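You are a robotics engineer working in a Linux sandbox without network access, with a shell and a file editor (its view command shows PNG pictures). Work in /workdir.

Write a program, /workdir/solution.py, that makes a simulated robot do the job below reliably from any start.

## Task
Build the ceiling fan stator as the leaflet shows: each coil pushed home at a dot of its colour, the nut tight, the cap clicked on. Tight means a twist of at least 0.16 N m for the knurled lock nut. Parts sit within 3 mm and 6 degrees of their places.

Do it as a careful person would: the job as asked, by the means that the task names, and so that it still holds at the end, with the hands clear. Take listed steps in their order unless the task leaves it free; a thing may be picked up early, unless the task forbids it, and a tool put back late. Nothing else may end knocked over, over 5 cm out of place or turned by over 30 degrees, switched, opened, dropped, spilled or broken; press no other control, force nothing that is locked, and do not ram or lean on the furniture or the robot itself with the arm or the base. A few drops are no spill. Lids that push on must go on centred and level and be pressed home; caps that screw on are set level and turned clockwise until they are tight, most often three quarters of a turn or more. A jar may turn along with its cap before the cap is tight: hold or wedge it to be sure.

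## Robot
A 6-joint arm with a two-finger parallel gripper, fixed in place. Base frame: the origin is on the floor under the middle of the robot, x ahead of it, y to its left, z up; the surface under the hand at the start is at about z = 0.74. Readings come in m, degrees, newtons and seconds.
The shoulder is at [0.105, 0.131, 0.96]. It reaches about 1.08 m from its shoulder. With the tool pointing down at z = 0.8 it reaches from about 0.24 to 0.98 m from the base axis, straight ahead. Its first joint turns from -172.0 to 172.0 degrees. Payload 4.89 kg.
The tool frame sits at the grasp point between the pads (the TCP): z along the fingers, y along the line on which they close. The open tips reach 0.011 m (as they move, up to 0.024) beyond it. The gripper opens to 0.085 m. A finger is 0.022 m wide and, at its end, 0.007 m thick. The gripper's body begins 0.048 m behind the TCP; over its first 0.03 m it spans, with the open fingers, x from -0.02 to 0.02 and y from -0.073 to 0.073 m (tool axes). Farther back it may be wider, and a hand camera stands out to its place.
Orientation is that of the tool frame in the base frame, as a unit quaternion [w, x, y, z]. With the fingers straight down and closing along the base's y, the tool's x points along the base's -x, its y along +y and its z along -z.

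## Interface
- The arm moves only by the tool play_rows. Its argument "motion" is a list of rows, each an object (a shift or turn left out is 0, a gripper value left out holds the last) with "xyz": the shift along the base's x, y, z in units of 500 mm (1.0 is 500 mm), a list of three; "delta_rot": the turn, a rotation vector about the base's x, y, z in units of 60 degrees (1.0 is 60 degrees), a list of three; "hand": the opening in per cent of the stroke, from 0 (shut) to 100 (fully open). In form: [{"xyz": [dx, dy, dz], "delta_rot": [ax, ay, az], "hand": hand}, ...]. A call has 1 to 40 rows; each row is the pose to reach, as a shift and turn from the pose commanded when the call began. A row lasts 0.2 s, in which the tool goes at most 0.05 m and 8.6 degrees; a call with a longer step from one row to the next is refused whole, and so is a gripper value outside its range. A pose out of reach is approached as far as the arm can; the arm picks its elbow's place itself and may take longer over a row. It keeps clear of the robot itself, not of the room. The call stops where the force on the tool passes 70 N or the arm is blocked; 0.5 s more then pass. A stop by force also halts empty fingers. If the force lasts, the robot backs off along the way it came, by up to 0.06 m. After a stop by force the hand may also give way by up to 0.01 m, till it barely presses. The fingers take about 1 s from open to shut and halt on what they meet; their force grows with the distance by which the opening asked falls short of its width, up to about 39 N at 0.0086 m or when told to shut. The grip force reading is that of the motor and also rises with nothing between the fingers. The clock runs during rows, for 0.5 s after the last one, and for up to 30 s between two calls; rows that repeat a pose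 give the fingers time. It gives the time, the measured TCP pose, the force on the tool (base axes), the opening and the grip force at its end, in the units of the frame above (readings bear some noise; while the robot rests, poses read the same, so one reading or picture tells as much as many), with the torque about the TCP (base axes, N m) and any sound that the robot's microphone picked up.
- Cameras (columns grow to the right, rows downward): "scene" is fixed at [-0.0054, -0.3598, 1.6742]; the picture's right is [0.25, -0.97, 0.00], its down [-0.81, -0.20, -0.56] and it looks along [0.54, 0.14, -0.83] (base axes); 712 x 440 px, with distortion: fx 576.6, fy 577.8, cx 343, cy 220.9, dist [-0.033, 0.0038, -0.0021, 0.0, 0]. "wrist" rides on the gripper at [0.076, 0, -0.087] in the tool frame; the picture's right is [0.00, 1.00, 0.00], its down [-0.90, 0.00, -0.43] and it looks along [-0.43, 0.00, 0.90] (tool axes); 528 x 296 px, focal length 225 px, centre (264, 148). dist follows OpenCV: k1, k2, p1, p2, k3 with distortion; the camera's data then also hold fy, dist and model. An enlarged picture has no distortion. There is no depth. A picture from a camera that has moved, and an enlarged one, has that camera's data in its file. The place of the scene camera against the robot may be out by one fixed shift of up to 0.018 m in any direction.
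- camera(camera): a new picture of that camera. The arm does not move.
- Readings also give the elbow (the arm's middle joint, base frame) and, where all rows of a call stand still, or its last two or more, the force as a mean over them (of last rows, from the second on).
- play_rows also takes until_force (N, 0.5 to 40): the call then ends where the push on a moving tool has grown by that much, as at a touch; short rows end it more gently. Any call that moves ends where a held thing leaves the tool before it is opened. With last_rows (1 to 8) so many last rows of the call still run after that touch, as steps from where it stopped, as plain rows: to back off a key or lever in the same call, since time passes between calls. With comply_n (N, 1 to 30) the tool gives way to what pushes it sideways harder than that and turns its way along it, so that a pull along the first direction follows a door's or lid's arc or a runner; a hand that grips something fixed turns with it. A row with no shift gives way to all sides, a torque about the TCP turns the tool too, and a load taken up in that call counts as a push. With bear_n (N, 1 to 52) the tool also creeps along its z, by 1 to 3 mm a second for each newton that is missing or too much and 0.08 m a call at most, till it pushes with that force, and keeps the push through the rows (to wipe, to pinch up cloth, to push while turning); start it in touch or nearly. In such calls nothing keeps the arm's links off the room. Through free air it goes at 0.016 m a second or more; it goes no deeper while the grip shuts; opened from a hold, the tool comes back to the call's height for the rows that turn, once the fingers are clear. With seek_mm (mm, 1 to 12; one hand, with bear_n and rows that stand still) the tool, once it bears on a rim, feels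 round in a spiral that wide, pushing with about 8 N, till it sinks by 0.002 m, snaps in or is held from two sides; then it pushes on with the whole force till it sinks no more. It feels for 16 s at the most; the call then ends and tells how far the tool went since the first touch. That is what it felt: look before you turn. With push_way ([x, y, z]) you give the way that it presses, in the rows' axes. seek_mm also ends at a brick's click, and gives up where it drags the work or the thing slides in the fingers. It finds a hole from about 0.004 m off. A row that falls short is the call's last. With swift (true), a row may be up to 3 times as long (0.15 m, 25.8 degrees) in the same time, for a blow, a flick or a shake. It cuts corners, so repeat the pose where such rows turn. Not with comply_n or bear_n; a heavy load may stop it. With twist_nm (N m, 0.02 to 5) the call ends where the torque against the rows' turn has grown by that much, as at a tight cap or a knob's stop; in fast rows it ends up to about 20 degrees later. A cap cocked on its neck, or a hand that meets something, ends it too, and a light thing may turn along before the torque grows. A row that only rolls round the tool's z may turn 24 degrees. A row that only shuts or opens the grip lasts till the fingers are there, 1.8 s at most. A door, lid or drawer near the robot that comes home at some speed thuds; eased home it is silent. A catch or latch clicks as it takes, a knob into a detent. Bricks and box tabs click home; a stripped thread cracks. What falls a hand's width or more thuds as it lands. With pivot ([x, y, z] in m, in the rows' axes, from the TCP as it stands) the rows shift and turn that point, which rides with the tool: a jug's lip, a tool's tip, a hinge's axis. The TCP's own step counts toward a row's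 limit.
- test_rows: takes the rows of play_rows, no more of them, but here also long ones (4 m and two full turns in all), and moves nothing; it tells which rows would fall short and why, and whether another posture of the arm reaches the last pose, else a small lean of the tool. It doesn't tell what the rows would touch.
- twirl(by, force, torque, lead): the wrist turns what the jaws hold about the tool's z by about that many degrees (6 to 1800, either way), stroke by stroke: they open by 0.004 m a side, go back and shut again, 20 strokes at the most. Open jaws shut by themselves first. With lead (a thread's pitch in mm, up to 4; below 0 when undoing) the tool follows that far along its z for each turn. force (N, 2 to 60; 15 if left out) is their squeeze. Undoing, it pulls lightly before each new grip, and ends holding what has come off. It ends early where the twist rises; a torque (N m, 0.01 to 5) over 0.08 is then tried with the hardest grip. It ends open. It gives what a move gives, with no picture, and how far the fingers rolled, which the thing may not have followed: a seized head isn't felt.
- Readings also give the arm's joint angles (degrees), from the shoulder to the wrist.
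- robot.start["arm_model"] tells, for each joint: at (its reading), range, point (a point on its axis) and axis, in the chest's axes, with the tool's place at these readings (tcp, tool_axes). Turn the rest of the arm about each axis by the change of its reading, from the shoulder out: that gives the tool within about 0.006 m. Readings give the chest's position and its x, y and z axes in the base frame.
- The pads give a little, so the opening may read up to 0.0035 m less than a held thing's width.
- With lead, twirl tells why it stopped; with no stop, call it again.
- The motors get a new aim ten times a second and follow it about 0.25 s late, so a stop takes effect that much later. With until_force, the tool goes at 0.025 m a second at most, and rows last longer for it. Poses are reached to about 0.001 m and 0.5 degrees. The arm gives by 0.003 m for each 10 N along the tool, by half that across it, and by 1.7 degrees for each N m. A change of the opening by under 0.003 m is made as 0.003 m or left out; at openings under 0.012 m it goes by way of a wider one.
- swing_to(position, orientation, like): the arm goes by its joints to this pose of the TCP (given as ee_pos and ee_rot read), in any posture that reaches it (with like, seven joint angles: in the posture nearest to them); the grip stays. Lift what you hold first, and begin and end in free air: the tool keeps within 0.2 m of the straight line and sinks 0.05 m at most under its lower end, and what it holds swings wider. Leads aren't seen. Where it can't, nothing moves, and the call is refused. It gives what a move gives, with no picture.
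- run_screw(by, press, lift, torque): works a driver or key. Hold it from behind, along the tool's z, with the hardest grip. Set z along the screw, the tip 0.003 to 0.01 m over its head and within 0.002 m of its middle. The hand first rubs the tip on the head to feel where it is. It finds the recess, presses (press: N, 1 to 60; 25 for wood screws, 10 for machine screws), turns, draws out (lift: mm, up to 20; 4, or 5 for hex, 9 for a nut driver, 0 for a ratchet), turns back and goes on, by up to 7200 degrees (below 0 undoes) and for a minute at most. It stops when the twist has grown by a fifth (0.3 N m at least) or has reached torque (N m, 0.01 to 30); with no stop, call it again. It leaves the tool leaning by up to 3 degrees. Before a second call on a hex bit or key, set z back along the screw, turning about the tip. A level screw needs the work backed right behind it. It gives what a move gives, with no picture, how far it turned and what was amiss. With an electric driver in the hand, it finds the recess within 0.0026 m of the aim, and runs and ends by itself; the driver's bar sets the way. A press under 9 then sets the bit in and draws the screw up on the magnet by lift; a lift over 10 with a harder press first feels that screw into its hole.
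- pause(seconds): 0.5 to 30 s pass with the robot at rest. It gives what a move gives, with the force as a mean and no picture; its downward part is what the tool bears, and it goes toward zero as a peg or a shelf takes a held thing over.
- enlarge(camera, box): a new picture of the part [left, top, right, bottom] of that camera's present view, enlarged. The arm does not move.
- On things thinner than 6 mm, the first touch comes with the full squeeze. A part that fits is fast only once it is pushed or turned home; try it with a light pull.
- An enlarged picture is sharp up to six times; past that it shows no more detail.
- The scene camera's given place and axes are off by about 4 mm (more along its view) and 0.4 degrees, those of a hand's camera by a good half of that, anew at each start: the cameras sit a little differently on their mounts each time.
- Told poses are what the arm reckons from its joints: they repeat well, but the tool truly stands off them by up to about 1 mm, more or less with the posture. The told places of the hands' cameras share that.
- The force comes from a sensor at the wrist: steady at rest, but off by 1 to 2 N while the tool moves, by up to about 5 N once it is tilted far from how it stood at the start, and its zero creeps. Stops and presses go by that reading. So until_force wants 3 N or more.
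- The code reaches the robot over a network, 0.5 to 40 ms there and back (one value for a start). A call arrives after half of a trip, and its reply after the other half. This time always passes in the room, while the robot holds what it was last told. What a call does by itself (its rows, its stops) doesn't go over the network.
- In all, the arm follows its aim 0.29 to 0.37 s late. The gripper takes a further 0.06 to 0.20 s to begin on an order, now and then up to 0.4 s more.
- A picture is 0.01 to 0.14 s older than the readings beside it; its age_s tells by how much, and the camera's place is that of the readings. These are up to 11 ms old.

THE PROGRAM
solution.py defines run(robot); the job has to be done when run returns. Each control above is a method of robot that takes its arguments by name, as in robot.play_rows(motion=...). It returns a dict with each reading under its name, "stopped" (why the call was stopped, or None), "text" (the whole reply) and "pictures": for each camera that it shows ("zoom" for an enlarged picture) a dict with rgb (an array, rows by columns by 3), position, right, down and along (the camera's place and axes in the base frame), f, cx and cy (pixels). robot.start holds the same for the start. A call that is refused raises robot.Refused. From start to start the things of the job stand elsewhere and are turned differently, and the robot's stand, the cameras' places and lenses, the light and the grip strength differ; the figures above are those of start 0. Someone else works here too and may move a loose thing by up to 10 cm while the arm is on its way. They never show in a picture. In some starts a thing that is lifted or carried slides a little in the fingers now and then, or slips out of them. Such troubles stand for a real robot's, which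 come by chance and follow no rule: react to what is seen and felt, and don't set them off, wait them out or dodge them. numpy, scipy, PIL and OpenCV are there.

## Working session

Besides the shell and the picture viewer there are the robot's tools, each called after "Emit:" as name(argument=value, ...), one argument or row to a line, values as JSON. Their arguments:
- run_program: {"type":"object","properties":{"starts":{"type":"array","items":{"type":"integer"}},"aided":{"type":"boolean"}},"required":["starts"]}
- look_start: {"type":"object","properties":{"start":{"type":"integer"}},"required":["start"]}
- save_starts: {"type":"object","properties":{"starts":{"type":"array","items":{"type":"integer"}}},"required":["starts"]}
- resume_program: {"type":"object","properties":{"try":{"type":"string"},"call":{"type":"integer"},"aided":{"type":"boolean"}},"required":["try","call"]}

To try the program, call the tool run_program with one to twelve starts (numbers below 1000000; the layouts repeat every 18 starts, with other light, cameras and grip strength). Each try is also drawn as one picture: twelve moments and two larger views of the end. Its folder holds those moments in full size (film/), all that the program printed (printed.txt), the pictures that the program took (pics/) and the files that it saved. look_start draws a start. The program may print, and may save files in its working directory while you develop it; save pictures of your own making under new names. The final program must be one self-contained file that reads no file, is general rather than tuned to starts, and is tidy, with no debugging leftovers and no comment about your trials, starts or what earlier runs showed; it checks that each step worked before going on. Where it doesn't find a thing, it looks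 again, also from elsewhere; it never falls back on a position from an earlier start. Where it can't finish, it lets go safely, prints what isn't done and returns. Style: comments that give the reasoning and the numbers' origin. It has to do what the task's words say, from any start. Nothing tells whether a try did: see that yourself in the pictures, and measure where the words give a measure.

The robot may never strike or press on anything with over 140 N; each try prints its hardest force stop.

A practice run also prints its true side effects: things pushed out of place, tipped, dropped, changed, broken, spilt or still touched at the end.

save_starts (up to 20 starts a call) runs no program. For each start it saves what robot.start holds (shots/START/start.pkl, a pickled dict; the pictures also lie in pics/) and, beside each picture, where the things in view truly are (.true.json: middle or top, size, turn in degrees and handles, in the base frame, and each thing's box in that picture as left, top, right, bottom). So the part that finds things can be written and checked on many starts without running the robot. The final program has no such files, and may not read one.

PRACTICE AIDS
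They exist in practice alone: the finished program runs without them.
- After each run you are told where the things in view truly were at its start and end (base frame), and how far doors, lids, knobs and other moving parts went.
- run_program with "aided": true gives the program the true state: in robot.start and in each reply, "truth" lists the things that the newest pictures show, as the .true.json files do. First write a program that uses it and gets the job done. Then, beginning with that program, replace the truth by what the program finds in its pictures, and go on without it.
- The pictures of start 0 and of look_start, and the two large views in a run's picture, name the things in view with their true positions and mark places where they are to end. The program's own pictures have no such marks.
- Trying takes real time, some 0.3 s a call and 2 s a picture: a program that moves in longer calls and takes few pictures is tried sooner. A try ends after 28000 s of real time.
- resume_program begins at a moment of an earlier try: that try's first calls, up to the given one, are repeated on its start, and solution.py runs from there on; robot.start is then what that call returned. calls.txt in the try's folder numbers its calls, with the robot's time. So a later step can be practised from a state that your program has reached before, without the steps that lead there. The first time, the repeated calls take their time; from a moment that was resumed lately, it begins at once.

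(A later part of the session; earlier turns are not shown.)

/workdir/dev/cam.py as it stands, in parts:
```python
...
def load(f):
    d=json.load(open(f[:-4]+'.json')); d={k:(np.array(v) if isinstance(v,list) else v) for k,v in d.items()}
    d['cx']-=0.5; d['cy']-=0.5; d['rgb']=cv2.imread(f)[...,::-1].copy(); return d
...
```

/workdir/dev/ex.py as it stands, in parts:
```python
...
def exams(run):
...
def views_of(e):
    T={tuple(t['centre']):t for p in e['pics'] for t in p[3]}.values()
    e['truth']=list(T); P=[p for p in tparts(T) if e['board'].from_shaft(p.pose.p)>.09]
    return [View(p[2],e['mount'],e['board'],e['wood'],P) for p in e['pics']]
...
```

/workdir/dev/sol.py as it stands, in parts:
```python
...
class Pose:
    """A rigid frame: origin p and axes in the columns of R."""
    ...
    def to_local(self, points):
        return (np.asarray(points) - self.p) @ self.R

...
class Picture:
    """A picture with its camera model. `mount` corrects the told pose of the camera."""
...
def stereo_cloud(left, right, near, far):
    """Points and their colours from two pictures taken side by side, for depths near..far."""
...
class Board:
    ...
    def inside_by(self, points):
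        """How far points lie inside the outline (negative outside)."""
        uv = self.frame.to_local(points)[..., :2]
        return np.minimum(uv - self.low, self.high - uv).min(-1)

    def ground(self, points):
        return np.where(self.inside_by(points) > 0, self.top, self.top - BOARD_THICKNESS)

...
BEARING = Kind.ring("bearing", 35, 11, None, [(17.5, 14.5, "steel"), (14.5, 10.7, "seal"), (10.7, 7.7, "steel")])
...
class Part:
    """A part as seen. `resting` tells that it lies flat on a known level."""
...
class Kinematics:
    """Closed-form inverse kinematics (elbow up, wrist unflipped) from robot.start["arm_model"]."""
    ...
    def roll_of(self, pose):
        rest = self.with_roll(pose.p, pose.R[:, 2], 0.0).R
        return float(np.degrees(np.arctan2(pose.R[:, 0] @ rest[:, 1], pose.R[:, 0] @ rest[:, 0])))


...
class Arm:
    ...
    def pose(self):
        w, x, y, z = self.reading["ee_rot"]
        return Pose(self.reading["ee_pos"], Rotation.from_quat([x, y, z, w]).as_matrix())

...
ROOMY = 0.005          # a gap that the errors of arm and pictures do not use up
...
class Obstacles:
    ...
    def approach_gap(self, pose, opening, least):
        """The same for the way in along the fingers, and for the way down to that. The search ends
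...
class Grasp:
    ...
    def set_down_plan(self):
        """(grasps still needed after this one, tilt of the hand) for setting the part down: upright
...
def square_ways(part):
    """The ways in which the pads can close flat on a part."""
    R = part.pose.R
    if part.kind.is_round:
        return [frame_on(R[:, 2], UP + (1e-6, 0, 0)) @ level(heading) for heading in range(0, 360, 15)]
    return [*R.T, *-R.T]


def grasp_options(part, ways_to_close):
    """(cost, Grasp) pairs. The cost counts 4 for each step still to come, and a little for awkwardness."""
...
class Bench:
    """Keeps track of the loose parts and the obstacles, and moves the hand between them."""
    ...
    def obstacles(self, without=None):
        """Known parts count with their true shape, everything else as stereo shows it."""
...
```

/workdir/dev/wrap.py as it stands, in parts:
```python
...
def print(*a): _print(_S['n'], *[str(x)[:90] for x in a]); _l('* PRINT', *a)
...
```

View /workdir/pics/a.png

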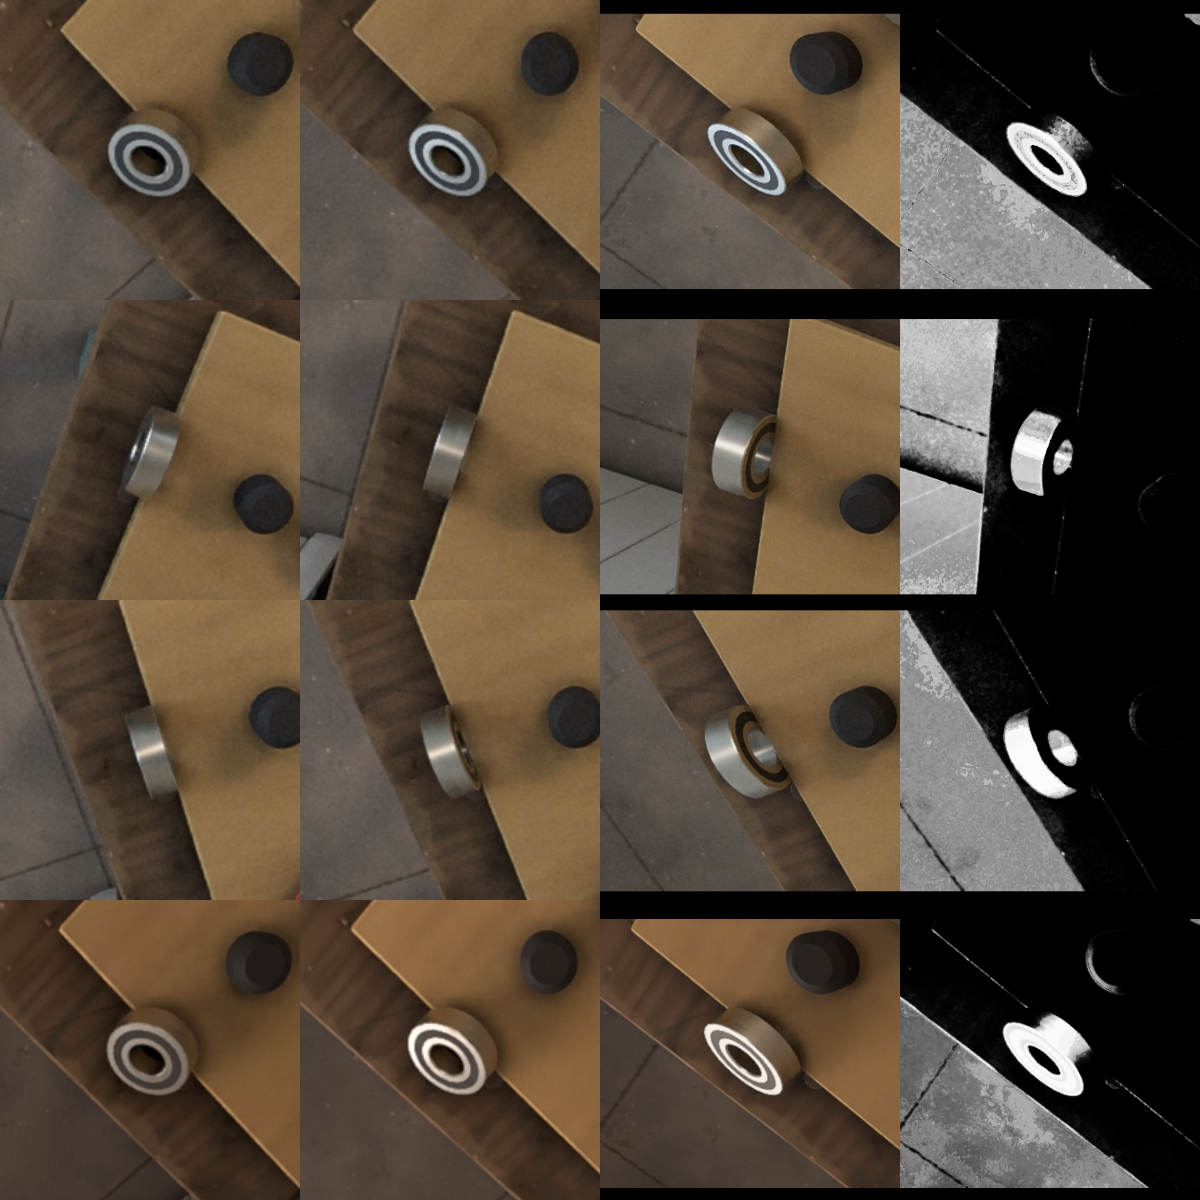

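```bash
cd /workdir && sed -n '/^\* survey/,/^#/p' runs/024_start52/log.txt | head -40 | cut -c1-120; grep -n -B2 -A22 'pick bearing final False tilt -10' runs/024_start52/log.txt | cut -c1-170; grep -n 'washer' runs/024_start52/log.txt | head -5 | cut -c1-200
```

```text
* survey 39.3s cloud 14994 board [-311.0, -125.0] [309.0, 160.0]
    bearing [0.366, -0.387, 0.754] tilt 36 yaw -161 q 0.46 rest 0
    bearing [0.576, -0.658, 0.757] tilt 50 yaw -179 q 0.20 rest 0
    blue coil [0.918, -0.132, 0.766] tilt 0 yaw -4 q 0.60 rest 1
    blue coil [0.675, -0.033, 0.766] tilt 0 yaw 114 q 0.52 rest 1
    blue coil [0.738, 0.098, 0.754] tilt 0 yaw 91 q 0.50 rest 1
    blue coil [0.845, 0.002, 0.766] tilt 0 yaw 92 q 0.49 rest 1
    cap [0.403, -0.353, 0.761] tilt 0 yaw -0 q 0.69 rest 1
    cap [0.647, -0.543, 0.753] tilt 61 yaw -9 q 0.27 rest 0
    joint cup [0.521, -0.358, 0.757] tilt 0 yaw -39 q 0.90 rest 1
    joint cup [0.903, 0.059, 0.745] tilt 0 yaw -109 q 0.39 rest 1
    joint cup [0.651, -0.491, 0.768] tilt 67 yaw -40 q 0.22 rest 0
    joint cup [1.043, -0.128, 0.766] tilt 57 yaw -61 q 0.20 rest 0
    joint cup [1.026, -0.198, 0.745] tilt 0 yaw -20 q 0.14 rest 1
    nut [0.439, -0.325, 0.758] tilt 0 yaw -180 q 0.72 rest 1
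    red coil [0.843, -0.091, 0.766] tilt 0 yaw 13 q 0.64 rest 1
    red coil [0.878, -0.176, 0.766] tilt 0 yaw 80 q 0.64 rest 1
    red coil [0.825, -0.198, 0.766] tilt 0 yaw 34 q 0.61 rest 1
    red coil [0.708, 0.03, 0.766] tilt 0 yaw 9 q 0.57 rest 1
    spacer [0.452, -0.496, 0.751] tilt 90 yaw -46 q 0.87 rest 1
    washer [0.463, -0.413, 0.753] tilt 0 yaw -80 q 0.90 rest 1
    yellow coil [0.772, -0.131, 0.766] tilt 0 yaw 101 q 0.72 rest 1
    yellow coil [0.785, -0.049, 0.766] tilt 0 yaw 136 q 0.70 rest 1
    yellow coil [0.905, -0.048, 0.766] tilt 0 yaw -0 q 0.70 rest 1
    yellow coil [0.726, -0.104, 0.766] tilt 0 yaw 27 q 0.68 rest 1
#41 86.3 play_ 6  [0.843, -0.174, 0.9315] [-0.5, 0.2, -0.1] 0.0 0.0848 0.0 
* survey 4.6s cloud 24512 board [-311.0, -125.0] [309.0, 160.0]
    bearing [0.576, -0.658, 0.757] tilt 50 yaw -179 q 0.20 rest 0
    cap [0.403, -0.353, 0.761] tilt 0 yaw -0 q 0.69 rest 1
    cap [0.647, -0.543, 0.753] tilt 61 yaw -9 q 0.27 rest 0
    joint cup [0.903, 0.059, 0.745] tilt 0 yaw -109 q 0.39 rest 1
    joint cup [0.651, -0.491, 0.768] tilt 67 yaw -40 q 0.22 rest 0
    joint cup [1.043, -0.128, 0.766] tilt 57 yaw -61 q 0.20 rest 0
    joint cup [0.625, -0.549, 0.758] tilt 28 yaw 0 q 0.16 rest 0
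    joint cup [1.026, -0.198, 0.745] tilt 0 yaw -20 q 0.14 rest 1
    nut [0.439, -0.325, 0.758] tilt 0 yaw -180 q 0.72 rest 1
    red coil [0.974, 0.006, 0.756] tilt 65 yaw 10 q 0.25 rest 0
    red coil [0.715, -0.186, 0.829] tilt 0 yaw 50 q 0.15 rest 1
    washer [0.464, -0.412, 0.763] tilt 0 yaw 0 q 0.79 rest 1
#691 1127.0 play_ 15  [0.482, -0.4373, 0.9288] [-0.3, 0.4, -0.1] 0.01 0.0853 0.1 
680-#569 enlarge
681-* examine bearing [0.366, -0.387, 0.754] tilt 36 yaw -161 q 0.46 rest 0 -> bearing [0.366, -0.388, 0.754] tilt 35 yaw -140 q 0.65 rest 0 [('shaft bearing', [-0.3, 0.1
682:* pick bearing final False tilt -10 w 35.0 open 47.0 gap 4.3 skew 0 lean 17 then 21 roll 30
683-#570 949.8 play_ 3  [0.5063, -0.4044, 0.9249] [-0.6, 0.0, -0.1] 0.01 0.0848 0.0 
684-#571 951.7 play_ 6  [0.3474, -0.3913, 0.9251] [0.1, 1.7, -2.0] -0.06 0.0467 0.1 
685-#572 953.5 play_ 6  [0.3477, -0.3916, 0.8057] [-0.1, 1.3, -1.3] -0.03 0.0467 0.0 
686-#573 955.5 play_ 7 {'until_force': 5} [0.3592, -0.389, 0.773] [-0.6, 1.3, -1.7] -0.03 0.0467 0.1 
687-#574 956.9 play_ 1  [0.3592, -0.3889, 0.773] [-0.7, 1.3, -1.4] -0.04 0.0345 30.6 
688-#575 958.4 play_ 4  [0.3592, -0.3891, 0.8079] [-0.3, 1.3, -1.9] -0.04 0.0345 30.7 
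689-* set_down [0.457, -0.417, 0.776] 0.1s
690-#576 959.8 play_ 3  [0.3591, -0.3888, 0.8269] [-0.1, 1.4, -2.4] -0.06 0.0345 30.6 
691-#577 961.8 play_ 7  [0.4564, -0.4168, 0.8269] [-0.5, -0.5, 0.4] 0.03 0.0345 30.5 
692-#578 963.3 play_ 4  [0.4565, -0.4169, 0.7958] [-1.0, -0.2, 1.0] 0.06 0.0345 31.1 
693-#579 964.8 play_ 12 {'until_force': 3.5} [0.4566, -0.4172, 0.7896] [-0.9, -1.1, 1.1] 0.06 0.0345 30.8 ['stopped in row 5: the force on the tool changed by as much as 
694-* let go bearing [-209.5, -184.4, -50.1]
695-#580 966.0 play_ 1  [0.4566, -0.4172, 0.7895] [-0.9, -0.8, 1.0] 0.07 0.0475 0.0 
696-#581 967.5 play_ 4  [0.4601, -0.4047, 0.822] [-0.6, -0.2, 0.3] 0.03 0.0475 0.0 
697-#582 968.7 play_ 3  [0.4591, -0.4051, 0.8219] [0.0, -0.4, 0.6] 0.02 0.0475 0.0 
698-#583 970.6 play_ 6  [0.4586, -0.4043, 0.9259] [-0.5, -0.7, 0.8] 0.03 0.0475 0.0 
699-#584 974.2 play_ 15  [0.4724, -0.4493, 0.9369] [-0.2, 0.1, -0.7] 0.01 0.0853 0.1 
700-#585 enlarge
701-#586 975.7 play_ 4  [0.4724, -0.399, 0.9369] [-0.7, 0.6, 0.3] 0.0 0.0853 0.0 
702-#587 enlarge
703-#588 977.4 play_ 5  [0.4717, -0.2845, 0.9371] [-0.6, 0.2, -0.2] 0.02 0.0853 0.1 
704-#589 enlarge
62:    washer [0.463, -0.413, 0.753] tilt 0 yaw -80 q 0.90 rest 1
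829:    washer [0.464, -0.412, 0.763] tilt 0 yaw 0 q 0.79 rest 1
836:* examine washer [0.464, -0.412, 0.763] tilt 0 yaw 0 q 0.79 rest 1 -> washer [0.464, -0.412, 0.763] tilt 0 yaw -80 q 0.86 rest 1 [('fibre washer', [-0.6, 0.2, -0.3], -134.0, 5)] 0.6s
837:* pick washer final True tilt -0 w 28.0 open 40.0 gap 12.0 skew 0 lean -0 then 0 roll 1
846:* let go washer [-95.1, -81.4, 23.3]
```

```bash
cd /workdir && cat > /tmp/g1.py <<'E'
import sys; sys.path.insert(0,'/workdir/dev')
from ex import *
st=pickle.load(open('/workdir/shots/70/start.pkl','rb')); K=Kinematics(st)
class A: kinematics=K
for run in ('024_start70','024_start52'):
    e=[e for e in exams(run) if e['kind'] is BEARING][0]; V=views_of(e); board=e['board']
    b=Bench(A,None,board,45.); b.cloud=e['cloud'].astype(float)
    part=Part(BEARING,Pose(*e['res'][:2]),e['res'][2],e['res'][3]); b.parts=[part]
    ob=b.obstacles(without=part)
    print(run,board.frame.to_local(part.pose.p),board.low,board.high,board.frame.R.T@part.pose.R[:,2])
    near=ob.points[np.linalg.norm(ob.points-part.pose.p,axis=1)<.04]; loc=board.frame.to_local(near)
    loc=loc[np.abs(loc[:,2])>1e-4]; loc[:,:2]-=board.frame.to_local(part.pose.p)[:2]; print(np.round(loc*1000).astype(int).tolist()[:60],len(loc))
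    out=[]
    for c,g in grasp_options(part,square_ways(part)):
        gap=ob.approach_gap(g.pose,g.opening,-1)
        out.append((c+.5*(1000*max(0,ROOMY-gap))**2,c,round(gap*1000,1),round(np.degrees(np.arcsin(-g.pose.R[2,0]))),round(np.degrees(np.arcsin(g.pose.R[2,1]))),round(g.opening*1000),round(K.roll_of(g.pose)),np.round(board.frame.R.T@g.pose.R[:,2],2).tolist(),g.set_down_plan()[0]))
    for o in sorted(out)[:8]: print('  ',np.round(o[:2],1),*o[2:])
    print('  square:')
    for o in sorted(o for o in out if abs(o[4])<2)[:8]: print('  ',np.round(o[:2],1),*o[2:])
E
export OMP_NUM_THREADS=1; python3 /tmp/g1.py
```

```text
024_start70 [-0.31499581  0.10764157  0.00245782] [-0.306 -0.126] [0.313 0.162] [-0.56611987  0.00253178  0.82431904]
[[-19, -22, -7], [-19, -23, -6], [-6, -34, -6], [-7, -30, -5], [-6, -33, -7], [-4, -34, -7], [-24, -9, -7], [-23, -9, -6], [-19, -14, -5], [-13, -19, -6], [-33, 5, -7], [-22, -8, -7], [-22, -2, -6], [-22, 3, -7], [-22, 0, -6], [-22, 14, -6], [-24, 21, -6], [-23, 20, -6], [-20, 16, -7], [-18, 15, -7], [-19, 23, -7], [-21, 30, -6], [-18, 28, -6], [-15, 25, -6], [-17, 31, -7], [-16, 31, -7], [-15, 27, -7], [-9, 23, -7], [-6, 23, -6], [1, 30, -6], [2, 37, -6], [-3, -34, -4], [-2, -35, -3], [0, -38, -3], [-21, -12, -5], [-1, -33, -4], [1, -32, -2], [2, -24, -4], [-23, 12, -3], [-22, 13, -4], [-21, 14, -4], [-24, 20, -5], [-23, 19, -5], [-18, 14, -5], [-19, 31, -5], [-8, 22, -5], [-5, 23, -4], [2, 25, -4], [2, 30, -4], [2, 28, -3], [3, 32, -2], [3, 37, -3], [-1, -36, -2], [2, -39, -1], [3, -39, -1], [1, -33, -2], [3, -35, -2], [6, -38, -1], [3, -31, 0], [5, -33, -1]] 103
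   [21.8  9.8] 0.1 27 -16 47 106 [-0.31, 0.43, -0.85] 2
   [23.4  9.8] -0.2 -29 16 47 -73 [-0.34, 0.44, -0.83] 2
   [24.   9.9] -0.3 31 -16 47 108 [-0.39, 0.45, -0.8] 2
   [26.1  5.1] -1.5 -20 8 47 -89 [-0.3, 0.21, -0.93] 1
   [26.2  6.6] -1.3 -20 -8 41 -118 [-0.31, -0.21, -0.93] 1
   [27.4  9.8] -0.9 27 16 47 49 [-0.32, -0.43, -0.85] 2
   [28.   4.7] -1.8 -20 0 47 -103 [-0.34, 0.0, -0.94] 1
   [28.4  9.9] -1.1 31 16 47 51 [-0.39, -0.45, -0.8] 2
  square:
   [28.   4.7] -1.8 -20 0 47 -103 [-0.34, 0.0, -0.94] 1
   [29.4  6.2] -1.8 -20 0 41 -103 [-0.34, 0.0, -0.94] 1
   [32.   8.7] -1.8 20 0 47 77 [-0.34, 0.0, -0.94] 2
   [33.4 10.2] -1.8 20 0 41 77 [-0.34, 0.0, -0.94] 2
   [33.5  8.9] -2.0 28 0 47 81 [-0.47, 0.0, -0.88] 2
   [34.1  9. ] -2.1 -30 0 47 -98 [-0.5, 0.0, -0.87] 2
   [35.  10.4] -2.0 28 0 41 81 [-0.47, 0.0, -0.88] 2
   [35.2  9.1] -2.2 33 0 47 83 [-0.54, 0.0, -0.84] 2
024_start52 [-0.3157023   0.10668725  0.00258715] [-0.311 -0.125] [0.309 0.16 ] [-5.76820490e-01 -1.87343668e-04  8.16870912e-01]
[[-2, -31, -6], [-11, 22, -7], [2, 29, -6], [-2, -36, -3], [1, -38, -3], [-2, -32, -5], [-1, -32, -4], [1, -34, -4], [3, -36, -3], [5, -38, -3], [-1, -27, -3], [1, -30, -2], [3, -32, -2], [4, -35, -3], [5, -30, -3], [3, 32, -5], [5, 29, -2], [2, 38, -5], [3, 36, -4], [5, 34, -3], [5, 37, -2], [-8, -21, -1], [-5, -23, 0], [36, -5, 5], [38, -7, 7], [38, -3, 6], [39, -2, 5], [38, -8, 8]] 28
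   [5.4 4.9] 3.9 0 17 47 36 [0.12, -0.26, -0.96] 1
   [5.4 4.9] 3.9 0 -17 47 -144 [0.12, -0.26, -0.96] 1
   [5.4 5.2] 4.3 -10 17 47 30 [0.28, -0.18, -0.94] 1
   [5.4 5.2] 4.3 10 -17 47 -150 [0.28, -0.18, -0.94] 1
   [6.4 5.2] 3.5 0 -24 47 -163 [0.26, -0.32, -0.91] 1
   [6.4 5.2] 3.5 0 24 47 17 [0.26, -0.32, -0.91] 1
   [7.3 6.7] 3.9 0 -24 41 -163 [0.26, -0.32, -0.91] 1
   [7.3 6.7] 3.9 0 24 41 17 [0.26, -0.32, -0.91] 1
  square:
   [11.2  4. ] 1.2 0 0 47 -113 [-0.0, 0.0, -1.0] 1
   [15.1  4.3] 0.4 -10 0 47 -108 [-0.17, -0.0, -0.98] 1
   [15.2  8. ] 1.2 0 0 47 67 [-0.0, 0.0, -1.0] 2
   [16.5  5.5] 0.3 0 0 41 -113 [-0.0, 0.0, -1.0] 1
   [19.1  8.3] 0.4 10 0 47 72 [-0.17, -0.0, -0.98] 2
   [20.1  4.7] -0.6 -20 0 47 -103 [-0.34, -0.0, -0.94] 1
   [20.5  9.5] 0.3 0 0 41 67 [-0.0, 0.0, -1.0] 2
   [21.2  5.8] -0.5 -10 0 41 -108 [-0.17, -0.0, -0.98] 1
```

```bash
cd /workdir && cat src/50_eyes.py src/20_picture.py; grep -h '^\* survey' -m1 runs/0{18,19,21,24}*/log.txt | sed 's/.*board//' | tr '\n' ' '; python3 - <<'E'
import json,glob
for s in (0,3,16,52,70):
    for f in sorted(glob.glob(f'/workdir/shots/{s}/pics/*scene.true.json')):
        T=json.load(open(f)); T=T if isinstance(T,list) else T.get('things',T)
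        print(s,[(t['name'],t.get('centre'),t.get('size'),t.get('yaw')) for t in T if 'coil' not in t['name'] and t['name'] not in('joint cup','shaft spacer','shaft bearing')])
E
```

```text
# ---------------------------------------------------------------- looking
SIGHT = unit([-0.225, 0.0, 0.974])   # in the tool frame: a line of sight well over the finger tips


def stance(target, distance, heading, tilt=0.0):
    """The tool pose from which the hand camera sees `target` along SIGHT."""
    R = tool_down(heading, tilt)
    return Pose(target - R @ (SIGHT * distance + CAMERA_AT), R)


class Eyes:
    """The hand camera."""

    def __init__(self, robot, arm):
        self.robot, self.arm = robot, arm
        self.mount = np.zeros(6)
        self.wood = BOARD_RGB
        self.whole = Picture(robot.start["pictures"]["wrist"])
        self.on_tool = arm.pose.inverse() * self.whole.told

    def snap(self, target=None, zoom=1.0):
        """Picture data, enlarged round `target` if there is one."""
        if target is None:
            return self.robot.camera(camera="wrist")["pictures"]["wrist"]
        self.whole.pose = self.arm.pose * self.on_tool
        size = np.array(self.whole.rgb.shape[1::-1])
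        half = size / 2 / zoom
        middle = np.clip(self.whole.project(target), half, size - half)
        box = np.r_[middle - half, middle + half].tolist()
        return self.robot.enlarge(camera="wrist", box=box)["pictures"]["zoom"]

    def view(self, target, zoom, board, parts):
        view = View(self.snap(target, zoom), self.mount, board, self.wood, parts)
        self.wood = view.wood
        return view


def spot_stator(robot, arm, eyes):
    """A first guess (centre, phase) from the scene camera, else from the hand camera up high."""
    middle = np.array([0.55, 0.0, TABLE_Z + CORE_HEIGHT])   # of what the arm can reach
    pictures = list(robot.start["pictures"].values())
    for side in (0.0, -0.35, 0.35, None):
        score, centre, phase = max((find_dot_ring(Picture(data), middle, 0.6) for data in pictures), key=first)
        if score > 0.68:   # more than eight dots' worth; clutter may pass for half of the twelve
            return centre, phase
        if side is not None:
            target = middle + (0, side, 0)
            arm.go(stance(target, 0.42, heading_of(-target)))
            pictures = [eyes.snap(), robot.camera(camera="scene")["pictures"]["scene"]]
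    raise Trouble("the stator is not to be seen")


def view_dots(arm, eyes, centre, phase):
    """Four unlike views of the dots, which fix both the stator's place and how the hand camera sits
    on its mount. Returns the views and a better (centre, phase)."""
    home, views = heading_of(-centre), []
    for distance, swing, tilt, zoom in ((0.32, 60, 0, 2.4), (0.19, 0, 0, 1.5), (0.26, 0, 28, 2), (0.24, -60, 0, 1.9)):
        arm.go(stance(centre, distance, home + swing, tilt), grip=OPEN)
        picture = Picture(eyes.snap(centre, zoom))
        score, seen_at, seen_phase = find_dot_ring(picture, centre, 0.11)
        # The colours repeat after half a turn; the numbering must not jump between views.
        seen_phase += 180 * round((phase - seen_phase) / 180)
        dots = dot_pixels(picture, seen_at, seen_phase) if score > 0.5 else {}
        if len(dots) >= 5:
            centre, phase = seen_at, seen_phase
            views.append((picture, dots))
    if len(views) < 3:
        raise Trouble("the stator's dots do not show")
    centre, phase, _, rms = adjust_bundle(views, centre, phase, 0.01)
    if rms > 1.0:
        raise Trouble("the views of the stator disagree")
    return views, centre, phase


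def feel_core_height(arm, centre, phase):
    """Pictures give the height only to a millimetre, so the shut fingers touch a bare tooth."""
    heading = phase + 30 * round((heading_of(-centre) - phase) / 30)
    on_tooth = Pose(centre + level(heading) * 0.066 + UP * tip_reach(0), tool_down(heading))
    arm.go(on_tooth.shifted(UP * 0.09), grip=0)
    arm.go(on_tooth.shifted(UP * 0.005))
    if not arm.feel(on_tooth.shifted(-UP * 0.005), 4, step=0.001):
        raise Trouble("there is no tooth where the pictures show one")
    arm.bear(5, 1.2)
    height = arm.pose.p[2] - tip_reach(0)
    arm.go(on_tooth.shifted(UP * 0.09))
    return height


def measure_stator(arm, eyes, centre, phase, height=None):
    """The stator's (centre, phase) to a few tenths of a millimetre, which a coil needs to find its tooth."""
    views, centre, phase = view_dots(arm, eyes, centre, phase)
    centre[2] = height or feel_core_height(arm, centre, phase)
    centre, phase, eyes.mount, _ = adjust_bundle(views, centre, phase, 0.00005)
    return centre, phase


def measure_board(arm, eyes, core, phase):
    """The board's outline, from a picture whose rows run along it."""
    across = min((phase + 90, phase - 90), key=lambda heading: level(heading) @ core)
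    arm.go(stance(core, 0.46, across), grip=OPEN)
    picture = Picture(eyes.snap(), eyes.mount)
    board = Board.find(picture, core, phase)
    grid = board.grid(0.005)
    eyes.wood = np.median(picture.sample(picture.rgb, grid)[picture.shows(grid)], axis=0)
    return board


# ---------------------------------------------------------------- pictures
class Picture:
    """A picture with its camera model. `mount` corrects the told pose of the camera."""

    def __init__(self, data, mount=np.zeros(6)):
        self.rgb = np.ascontiguousarray(data["rgb"])
        axes = np.column_stack([data["right"], data["down"], data["along"]])
        self.told = Pose(data["position"], Rotation.from_matrix(axes).as_matrix())
        self.pose = self.told.nudged(mount)
        self.f = np.array([data["f"], data.get("fy", data["f"])], float)
        # The told centre counts from a pixel's corner, array indices from its middle.
        self.centre = np.array([data["cx"], data["cy"]], float) - 0.5
        self.dist = np.asarray(data.get("dist", np.zeros(5)), float)

    def project(self, points):
        local = self.pose.to_local(points)
        xy = local[..., :2] / np.maximum(local[..., 2:], 1e-3)
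        if self.dist.any():
            r2 = np.minimum((xy ** 2).sum(-1, keepdims=True), 2.0)
            xy = xy * (1 + self.dist[0] * r2 + self.dist[1] * r2 ** 2)
        return xy * self.f + self.centre

    def ray(self, pixels):
        xy = (np.asarray(pixels, float) - self.centre) / self.f
        return np.concatenate([xy, np.ones_like(xy[..., :1])], -1) @ self.pose.R.T

    def on_level(self, pixels, z):
        ray = self.ray(pixels)
        return self.pose.p + ray * (z - self.pose.p[2]) / ray[..., 2:]

    def shows(self, points, margin=0):
        uv = self.project(points)
        size = np.array(self.rgb.shape[1::-1])
        return ((uv >= margin) & (uv <= size - 1 - margin)).all(-1)

    def sample(self, image, points):
        """Values of `image` (same size as the picture) where a 2-D array of points projects."""
        uv = self.project(points).astype(np.float32)
        return cv2.remap(image, uv, None, cv2.INTER_LINEAR, borderMode=cv2.BORDER_CONSTANT)


def stereo_cloud(left, right, near, far):
    """Points and their colours from two pictures taken side by side, for depths near..far."""
    base = right.pose.p - left.pose.p
    x = unit(base)
    z = unit(left.pose.R[:, 2] - x * (x @ left.pose.R[:, 2]))
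    R = np.column_stack([x, np.cross(z, x), z])
    f, fb = left.f[0], left.f[0] * np.linalg.norm(base)
    count = int(np.ceil((fb / near - fb / far) / 16)) * 16
    rows, cols = left.rgb.shape[:2]
    # Both pictures are redrawn with the common axes R, so that a point keeps its row. The
    # margin lets the matcher work up to the picture's edge.
    u, v = np.meshgrid(np.arange(-count, cols + count) - left.centre[0], np.arange(rows) - left.centre[1])
    views, seen = [], []
    for picture, shift in ((left, 0.0), (right, fb / far)):
        points = picture.pose.p + np.dstack([(u - shift) / f, v / f, np.ones_like(u)]) @ R.T
        views.append(picture.sample(cv2.GaussianBlur(picture.rgb, (0, 0), 0.7), points))
        seen.append(picture.shows(points, 2))
    matcher = cv2.StereoSGBM_create(0, count, 5, P1=400, P2=3200, preFilterCap=31, uniquenessRatio=8,
                                    mode=cv2.STEREO_SGBM_MODE_SGBM_3WAY)
    forth = matcher.compute(views[0], views[1]) / 16.0
    back = matcher.compute(views[1][:, ::-1].copy(), views[0][:, ::-1].copy())[:, ::-1] / 16.0
    # Keep matches that both directions agree on and that form a patch of some size.
    other = np.clip(np.rint(np.arange(u.shape[1]) - forth).astype(int), 0, u.shape[1] - 1)
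    good = (forth > 0) & seen[0] & np.take_along_axis(seen[1], other, 1)
    good &= np.abs(np.take_along_axis(back, other, 1) - forth) <= 1.0
    patches = np.where(good, forth * 16, -16).astype(np.int16)
    cv2.filterSpeckles(patches, -16, 80, 12)
    good &= patches > 0
    depth = fb / (forth[good] + fb / far)
    local = np.column_stack([u[good] / f, v[good] / f, np.ones(good.sum())]) * depth[:, None]
    return left.pose.p + local @ R.T, views[0][good]


 [-311.0, -123.0] [308.0, 165.0]  [-309.0, -124.0] [310.0, 163.0]  [-310.0, -125.0] [310.0, 162.0]  [-310.0, -125.0] [310.0, 163.0]  [-309.0, -124.0] [310.0, 165.0]  [-312.0, -125.0] [308.0, 161.0]  [-309.0, -124.0] [310.0, 162.0]  [-310.0, -125.0] [310.0, 164.0]  [-310.0, -125.0] [310.0, 165.0]  [-311.0, -125.0] [310.0, 161.0]  [-308.0, -125.0] [311.0, 161.0]  [-311.0, -125.0] [308.0, 161.0]  [-311.0, -127.0] [309.0, 163.0]  [-308.0, -125.0] [311.0, 165.0]  [-310.0, -124.0] [309.0, 162.0]  [-311.0, -125.0] [309.0, 162.0]  [-311.0, -125.0] [308.0, 166.0]  [-311.0, -125.0] [309.0, 166.0]  [-312.0, -125.0] [308.0, 165.0]  [-310.0, -124.0] [311.0, 165.0]  [-310.0, -126.0] [310.0, 165.0]  [-310.0, -126.0] [309.0, 163.0]  [-310.0, -126.0] [310.0, 165.0]  [-310.0, -125.0] [310.0, 165.0]  [-311.0, -126.0] [309.0, 165.0]  [-309.0, -124.0] [310.0, 149.0]  [-310.0, -124.0] [308.0, 162.0]  [-310.0, -125.0] [311.0, 161.0]  [-308.0, -124.0] [311.0, 165.0]  [-311.0, -124.0] [308.0, 166.0]  [-309.0, -123.0] [309.0, 166.0]  [-311.0, -125.0] [310.0, 165.0]  [-310.0, -127.0] [311.0, 160.0]  [-311.0, -124.0] [308.0, 166.0]  [-308.0, -125.0] [312.0, 161.0]  [-310.0, -124.0] [309.0, 165.0]  [-311.0, -125.0] [309.0, 160.0]  [-311.0, -126.0] [309.0, 164.0]  [-309.0, -124.0] [310.0, 165.0]  [-310.0, -123.0] [308.0, 160.0]  [-310.0, -125.0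] [310.0, 161.0]  [-309.0, -124.0] [311.0, 166.0]  [-310.0, -124.0] [308.0, 165.0]  [-309.0, -123.0] [310.0, 166.0]  [-310.0, -126.0] [310.0, 164.0]  [-308.0, -126.0] [312.0, 163.0]  [-311.0, -123.0] [308.0, 166.0]  [-306.0, -126.0] [313.0, 162.0] 0 [('fibre washer', [0.392, -0.484, 0.763], [0.028, 0.028, 0.002], -135.0)]
3 [('fibre washer', [0.534, -0.484, 0.763], [0.028, 0.028, 0.002], -135.0)]
16 [('fibre washer', [0.463, -0.414, 0.763], [0.028, 0.028, 0.002], -135.0)]
52 [('fibre washer', [0.463, -0.414, 0.763], [0.028, 0.028, 0.002], -135.0)]
70 [('fibre washer', [0.463, -0.414, 0.763], [0.028, 0.028, 0.002], -135.0)]
```

```bash
cd /workdir && cat > /tmp/b1.py <<'E'
import sys; sys.path.insert(0,'/workdir/dev')
from ex import *
rows=[]
for f in sorted(glob.glob('/workdir/runs/02[14]*/rec.pkl')):
    run=f.split('/')[-2]; R,board,mount,wood=load(run); sv=[r for r in R if r[0]=='survey'][0]
    out=[]
    for e in exams(run)[::5][:6]:
        a,b=[Picture(p[2],mount) for p in e['pics'][:2]]
        if a.pose.to_local(b.pose.p)[0]<0: a,b=b,a
        if not .03<np.linalg.norm(a.pose.p-b.pose.p)<.07: continue
        P,C=stereo_cloud(a,b,.45*.26,1.5*.26); h=P[:,2]-board.ground(P); ins=board.inside_by(P)
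        m=lambda s:'%.1f(%d)'%(1000*np.median(h[s]),s.sum()/1000) if s.sum()>200 else '-'
        out.append(m((abs(h)<.012)&(ins>.005))+'/'+m((abs(h)<.012)&(ins<-.005)))
    print(run,'phase %.2f heading %.2f'%(sv[4],sv[6]),' '.join(out),flush=True)
E
export OMP_NUM_THREADS=1; time python3 /tmp/b1.py
```

```text
021_start55 phase 45.02 heading 45.02 1.7(24)/4.8(16) 0.2(38)/0.4(7) -2.1(25)/-1.5(31) 2.6(41)/2.5(43) 0.9(103)/1.1(20)
021_start56 phase 44.99 heading 44.99 2.3(36)/1.7(57) 0.1(52)/-0.9(38) -0.5(31)/0.1(23) -2.8(31)/-2.2(73) -0.2(130)/-0.4(5)
021_start59 phase 45.13 heading 45.13 2.3(31)/-2.4(29) 2.2(20)/1.1(20) -1.1(27)/-0.3(35) 2.5(26)/3.0(33) 2.1(67)/1.7(11) 3.8(20)/2.4(16)
021_start60 phase 45.04 heading 45.29 2.7(16)/2.8(31) 1.2(65)/0.3(21) 1.2(13)/0.7(6) 0.2(18)/1.3(48) 1.6(23)/2.2(20) -0.9(7)/-0.2(36)
021_start61 phase 45.11 heading 45.36 3.6(34)/4.6(25) 3.3(44)/3.8(37) 1.0(63)/1.4(3) 1.8(23)/1.8(23) -0.2(67)/-2.6(28) -0.0(41)/-0.3(13)
021_start64 phase 44.90 heading 44.90 0.2(76)/1.3(26) 2.1(92)/2.5(13) 0.1(77)/-0.6(36) 0.1(55)/-0.8(43) -0.0(60)/-1.1(16) -1.2(96)/-2.1(12)
021_start65 phase 45.01 heading 45.01 -1.0(60)/3.2(22) 1.0(21)/2.5(30) 1.0(29)/2.5(9) 1.0(51)/1.7(22) 0.8(18)/2.0(43) -2.0(60)/4.0(6)
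021_start66 phase 44.79 heading 45.04 2.0(44)/4.1(20) 1.0(53)/2.3(10) 1.1(68)/1.9(30) -0.5(33)/0.8(24) 0.3(11)/0.8(55)
021_start68 phase 44.86 heading 44.86 -0.1(57)/-0.7(40) 2.1(29)/2.7(10) 0.0(62)/1.6(29) 0.2(49)/1.0(33) -0.3(93)/-2.2(2) 0.2(46)/1.1(40)
021_start69 phase 44.93 heading 44.93 0.2(33)/5.0(15) 3.2(57)/2.3(26) -0.4(63)/4.9(16) 1.7(27)/1.6(32) -0.3(27)/-0.9(23) 1.6(82)/0.6(22)
021_start70 phase 44.93 heading 45.18 1.3(52)/3.1(16) -3.0(42)/-2.4(25) -1.7(19)/4.8(5) -2.4(8)/1.2(35) 2.3(46)/0.5(3) -4.6(2)/-0.9(51)
021_start72 phase 45.02 heading 45.02 -0.5(49)/4.9(15) 1.6(23)/1.1(18) 1.1(27)/2.1(51) 0.1(25)/1.3(52) -0.4(72)/0.4(25)
024_start52 phase 45.00 heading 45.00 2.6(24)/7.4(12) -4.2(80)/0.4(21) -1.5(54)/0.5(28) 2.0(112)/1.9(3) 0.8(78)/-0.0(26) 1.6(104)/2.1(1)
024_start55 phase 45.02 heading 44.77 -0.1(23)/4.6(17) -1.3(50)/-1.1(8) 0.6(39)/1.4(32) 1.8(46)/1.7(40) 1.2(79)/1.5(12) -0.1(48)/-0.4(26)
024_start56 phase 44.99 heading 44.74 0.5(38)/0.2(57) 0.8(114)/0.6(9) -0.1(35)/0.3(51) -1.0(40)/0.2(69) 0.6(94)/0.2(24)
024_start59 phase 45.09 heading 44.84 2.4(34)/-2.7(28) 1.8(20)/0.4(23) 0.8(31)/1.8(33) 2.7(17)/1.9(34) 5.1(40)/2.8(11)
024_start60 phase 45.04 heading 44.79 2.1(16)/1.0(33) 2.4(30)/2.4(20) -0.7(39)/1.3(19) -0.0(10)/1.3(28) -2.5(56)/-0.5(31) 1.6(4)/2.0(40)
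024_start61 phase 45.03 heading 45.03 3.0(34)/4.1(26) 1.5(57)/0.1(30) 1.5(8)/1.8(43) 0.6(47)/1.6(47) 1.9(60)/-0.1(27) 0.8(78)/-0.2(8)
024_start64 phase 44.88 heading 44.88 -0.2(79)/1.1(27) 0.8(75)/1.9(22) -0.9(37)/-1.4(6) 1.2(41)/6.3(2)
024_start65 phase 45.02 heading 45.27 1.0(61)/3.5(22) 0.6(58)/3.8(21) -0.6(28)/0.6(44) 0.3(35)/1.0(29) 0.1(98)/2.1(17) -0.1(87)/-0.1(31)
024_start66 phase 44.75 heading 44.75 2.8(41)/4.6(18) 0.8(53)/1.6(9) -1.8(79)/-0.2(30) 3.1(45)/4.1(13) 0.1(91)/0.6(8) -0.4(76)/-0.5(21)
024_start68 phase 44.91 heading 44.91 0.9(57)/-0.3(40) 2.1(35)/1.1(11) 0.4(83)/2.1(10) 0.0(70)/2.0(25) -0.7(51)/1.3(21) -0.3(17)/2.1(39)
024_start69 phase 44.96 heading 44.96 1.1(30)/5.5(15) 0.9(34)/-0.3(27) 3.4(20)/3.5(40) 0.3(49)/-0.2(25) 0.1(46)/-0.3(22)
024_start70 phase 44.97 heading 45.22 2.0(52)/4.0(15) 1.1(49)/1.8(33) -1.0(20)/1.7(44) -1.0(41)/1.2(37) 1.9(26)/2.7(34) -1.6(2)/-0.0(48)
real	0m18.507s
user	0m23.488s
sys	0m1.888s
```

```bash
cd /workdir && grep -n -A44 '^\* pick washer' runs/024_start60/log.txt | cut -c1-200 | sed 's/the force on the tool changed.*//' | grep -v enlarge | head -60; for s in 68 52 61 70; do echo == $s; grep -B12 'did not close on the .* coil' runs/024_start$s/log.txt | grep 'examine\|pick\|play_ 1 \|until' | cut -c1-190 | head -4; grep -A16 'did not close on the .* coil' runs/024_start$s/log.txt | grep examine | cut -c1-150| head -1; done
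```

```text
1003:* pick washer final True tilt -0 w 28.0 open 40.0 gap 12.0 skew 0 lean 0 then 0 roll 7
1004-#842 1399.5 play_ 10  [0.5692, -0.4499, 0.9249] [-1.1, 1.4, -0.1] 0.0 0.0408 0.0 
1005-#843 1401.3 play_ 6  [0.5692, -0.45, 0.8182] [-0.4, 1.4, 2.1] 0.01 0.0408 0.0 
1006-#844 1403.4 play_ 7 {'until_force': 5} [0.5693, -0.4498, 0.7836] [-0.9, 1.3, 0.9] 0.02 0.0408 0.0 
1007-#845 1404.8 play_ 1  [0.5693, -0.4498, 0.7837] [-0.8, 1.1, 1.1] 0.02 0.0269 31.4 
1008-#846 1406.3 play_ 4  [0.5691, -0.4498, 0.8181] [-0.8, 1.7, -0.7] 0.0 0.0269 31.8 
1009-#847 1407.6 play_ 3  [0.5691, -0.4499, 0.8267] [-0.9, 1.7, 0.2] -0.01 0.0269 31.3 
1010-#848 1409.6 play_ 7  [0.6758, -0.3575, 0.8595] [-1.4, 0.8, 0.2] 0.01 0.0269 31.6 
1011-#849 1411.8 play_ 8  [0.7712, -0.2768, 0.9201] [-1.6, 1.2, 1.0] 0.01 0.0269 31.3 
1012-#850 1414.5 play_ 10  [0.771, -0.2765, 0.8971] [-0.9, 1.4, 1.4] 0.03 0.0347 0.0 
1013-#851 1420.1 play_ 1  [0.7708, -0.2782, 0.8987] [-2.1, -0.5, 3.9] -0.04 0.016 31.8 
1014-* INJECT washer from shaft 0 z 0.897 [0.772, -0.277, 0.897]
1015-* PRINT Trying again: the part slipped out of the fingers
1016-* let go washer [-0.8, -1.4, 61.5]
1017-#852 1421.5 play_ 1  [0.7708, -0.2781, 0.8987] [-0.6, 2.0, 0.9] 0.01 0.0275 0.1 
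1018-#853 1423.0 play_ 4  [0.771, -0.2762, 0.9343] [-0.6, 1.8, 0.8] 0.0 0.0275 0.0 
1019-#854 1424.2 play_ 3  [0.7702, -0.2787, 0.935] [-0.8, 0.9, 0.8] 0.02 0.0275 0.0 
1020-#855 1425.7 play_ 4  [0.7556, -0.3041, 1.0154] [-0.7, 0.8, 0.6] -0.01 0.0853 0.1 
1022-#857 1427.2 play_ 4  [0.7805, -0.2501, 1.0153] [-0.9, 0.5, 1.1] 0.0 0.0853 0.1 
1024-#859 1429.0 play_ 4  [0.7719, -0.2772, 0.9385] [-0.9, 1.7, 1.1] 0.0 0.0853 0.0 
1025-#860 1430.6 play_ 1  [0.7719, -0.2771, 0.9386] [-1.1, 1.7, 1.0] 0.0 0.0218 0.0 
1026-#861 1434.2 play_ 17 {'until_force': 4} [0.7722, -0.2773, 0.8887] [0.6, 1.7, 1.0] 0.0 0.0218 1.6 ['stopped in row 15: 
1027-#862 1438.8 play_ 20 {'bear_n': 10} [0.7723, -0.2769, 0.8863] [-0.9, 3.0, 10.6] 0.02 0.0218 1.1 
1028-#863 1440.7 play_ 1  [0.7723, -0.2769, 0.8869] [-0.6, 0.9, 0.8] 0.0 0.0299 0.0 
1029-#864 1442.3 play_ 5  [0.7707, -0.2779, 0.9337] [-1.0, 0.8, 0.4] 0.01 0.0299 0.1 
1030-#865 1443.5 play_ 3  [0.7713, -0.277, 0.9389] [-0.9, 1.0, -0.1] 0.0 0.0299 0.1 
1031-* touch washer (10,) 13.1 False
1032-#866 1444.5 play_ 1  [0.7713, -0.277, 0.939] [-0.8, 1.0, -0.3] -0.01 0.0207 0.0 
1033-#867 1447.8 play_ 17 {'until_force': 4} [0.7713, -0.2775, 0.8951] [-0.8, 1.5, 0.9] 0.01 0.0207 0.1 ['stopped in row 14: 
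1034-#868 1448.8 play_ 1  [0.7714, -0.2764, 0.8952] [-0.3, 1.4, 0.7] 0.01 0.0289 0.0 
1035-#869 1450.4 play_ 5  [0.7721, -0.2763, 0.9394] [-0.6, 1.0, 0.1] -0.01 0.0289 0.0 
1036-#870 1451.6 play_ 3  [0.7712, -0.2773, 0.9383] [-0.5, 0.9, 0.5] 0.01 0.0289 0.1 
1037-* touch washer () 19.5 False
1038-#871 1452.7 play_ 1  [0.7712, -0.2773, 0.9383] [-0.6, 1.0, 0.5] 0.0 0.0207 0.1 
1039-#872 1456.1 play_ 17 {'until_force': 4} [0.7713, -0.2769, 0.8894] [-0.7, 0.9, 0.6] 0.02 0.0211 1.5 ['stopped in row 15: 
1040-#873 1460.8 play_ 20 {'bear_n': 25} [0.7716, -0.2763, 0.8736] [-6.1, 7.2, 24.9] -0.05 0.0228 17.7 
1041-#874 1462.6 play_ 1  [0.7716, -0.2763, 0.8736] [-1.1, 2.0, 0.7] 0.01 0.0309 0.1 
1042-#875 1464.4 play_ 6  [0.7713, -0.277, 0.9271] [-1.7, 1.8, 0.6] 0.0 0.0309 0.1 
1043-#876 1465.7 play_ 3  [0.7714, -0.2772, 0.9387] [-0.5, 0.6, -0.2] 0.01 0.0309 0.0 
1044-* touch washer (25,) 13.8 False
1045-#877 1466.7 play_ 1  [0.7714, -0.2773, 0.9387] [-0.4, 0.9, 0.3] 0.01 0.0207 0.1 
1046-#878 1470.2 play_ 17 {'until_force': 4} [0.7713, -0.2775, 0.8897] [-0.7, 0.5, 1.5] 0.01 0.0211 0.6 ['stopped in row 15: 
1047-#879 1471.2 play_ 1  [0.7713, -0.2775, 0.8898] [-1.1, 0.7, 1.2] 0.0 0.0292 0.1 
== 68
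* examine red coil [0.746, -0.281, 0.769] tilt 0 yaw -111 q 1.00 rest 1 -> red coil [0.746, -0.281, 0.766] tilt 0 yaw 70 q 0.73 rest 1 [('red coil', [-0.4, 0.2, -0.1], -111.0, 0)] 1.4s
* pick red coil final True tilt 0 w 22.0 open 34.0 gap 8.8 skew 0 lean -0 then -0 roll 78
#67 124.7 play_ 7 {'until_force': 5} [0.7452, -0.281, 0.7839] [0.5, -0.2, 0.4] 0.0 0.0338 0.0 
#68 126.1 play_ 1  [0.7451, -0.281, 0.784] [0.6, 0.0, 0.4] 0.0 0.0 30.4 
* examine red coil [0.799, -0.204, 0.766] tilt 0 yaw 137 q 0.64 rest 1 -> red coil [0.798, -0.205, 0.766] tilt 0 yaw 135 q 0.67 rest 1 [('red coil', [
== 52
* examine red coil [0.843, -0.091, 0.766] tilt 0 yaw 13 q 0.64 rest 1 -> red coil [0.843, -0.091, 0.766] tilt 0 yaw 13 q 0.68 rest 1 [('red coil', [-0.8, -0.4, -0.3], -168.0, 0)] 1.3s
* pick red coil final True tilt -0 w 22.0 open 34.0 gap 11.9 skew 0 lean 0 then 0 roll -29
#102 176.4 play_ 7 {'until_force': 5} [0.8424, -0.0915, 0.7839] [0.2, 0.1, 0.5] 0.01 0.034 0.0 
#103 178.0 play_ 1  [0.8424, -0.0915, 0.7839] [0.2, 0.0, 0.4] 0.02 0.0 25.3 
* examine red coil [0.708, 0.03, 0.766] tilt 0 yaw 9 q 0.57 rest 1 -> red coil [0.708, 0.03, 0.766] tilt 0 yaw 9 q 0.68 rest 1 [('red coil', [-1.0, -0
== 61
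* examine red coil [0.776, -0.144, 0.766] tilt 0 yaw 47 q 0.56 rest 1 -> red coil [0.776, -0.145, 0.766] tilt 0 yaw 48 q 0.69 rest 1 [('red coil', [0.1, -0.2, 0.2], -132.0, 0)] 1.3s
* pick red coil final True tilt -0 w 22.0 open 34.0 gap 3.9 skew 0 lean -0 then 0 roll -70
#75 138.4 play_ 7 {'until_force': 5} [0.776, -0.145, 0.7881] [-0.3, -0.5, 0.7] 0.0 0.0344 0.0 
#76 139.9 play_ 1  [0.776, -0.145, 0.7881] [-0.3, -0.1, 0.7] 0.0 0.0 25.3 
* examine red coil [0.863, -0.197, 0.766] tilt 0 yaw 44 q 0.63 rest 1 -> red coil [0.863, -0.198, 0.766] tilt 0 yaw 45 q 0.70 rest 1 [('red coil', [0.
== 70
* examine yellow coil [0.53, -0.202, 0.768] tilt 0 yaw 159 q 1.00 rest 1 -> yellow coil [0.53, -0.201, 0.766] tilt 0 yaw 159 q 0.74 rest 1 [('yellow coil', [0.2, -0.1, 0.1], -21.0, 0)] 1.1s
* pick yellow coil final True tilt -0 w 22.0 open 34.0 gap 11.9 skew 0 lean 0 then -0 roll -17
#297 485.8 play_ 7 {'until_force': 5} [0.5304, -0.2011, 0.7846] [-0.8, 0.1, 0.6] -0.01 0.0349 0.1 
#298 487.3 play_ 1  [0.5304, -0.2011, 0.7846] [-0.8, 0.2, 0.5] -0.01 0.0 36.4 
* examine yellow coil [0.785, -0.049, 0.766] tilt 0 yaw 136 q 0.70 rest 1 -> yellow coil [0.785, -0.05, 0.766] tilt 0 yaw 135 q 0.71 rest 1 [('yellow 
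```

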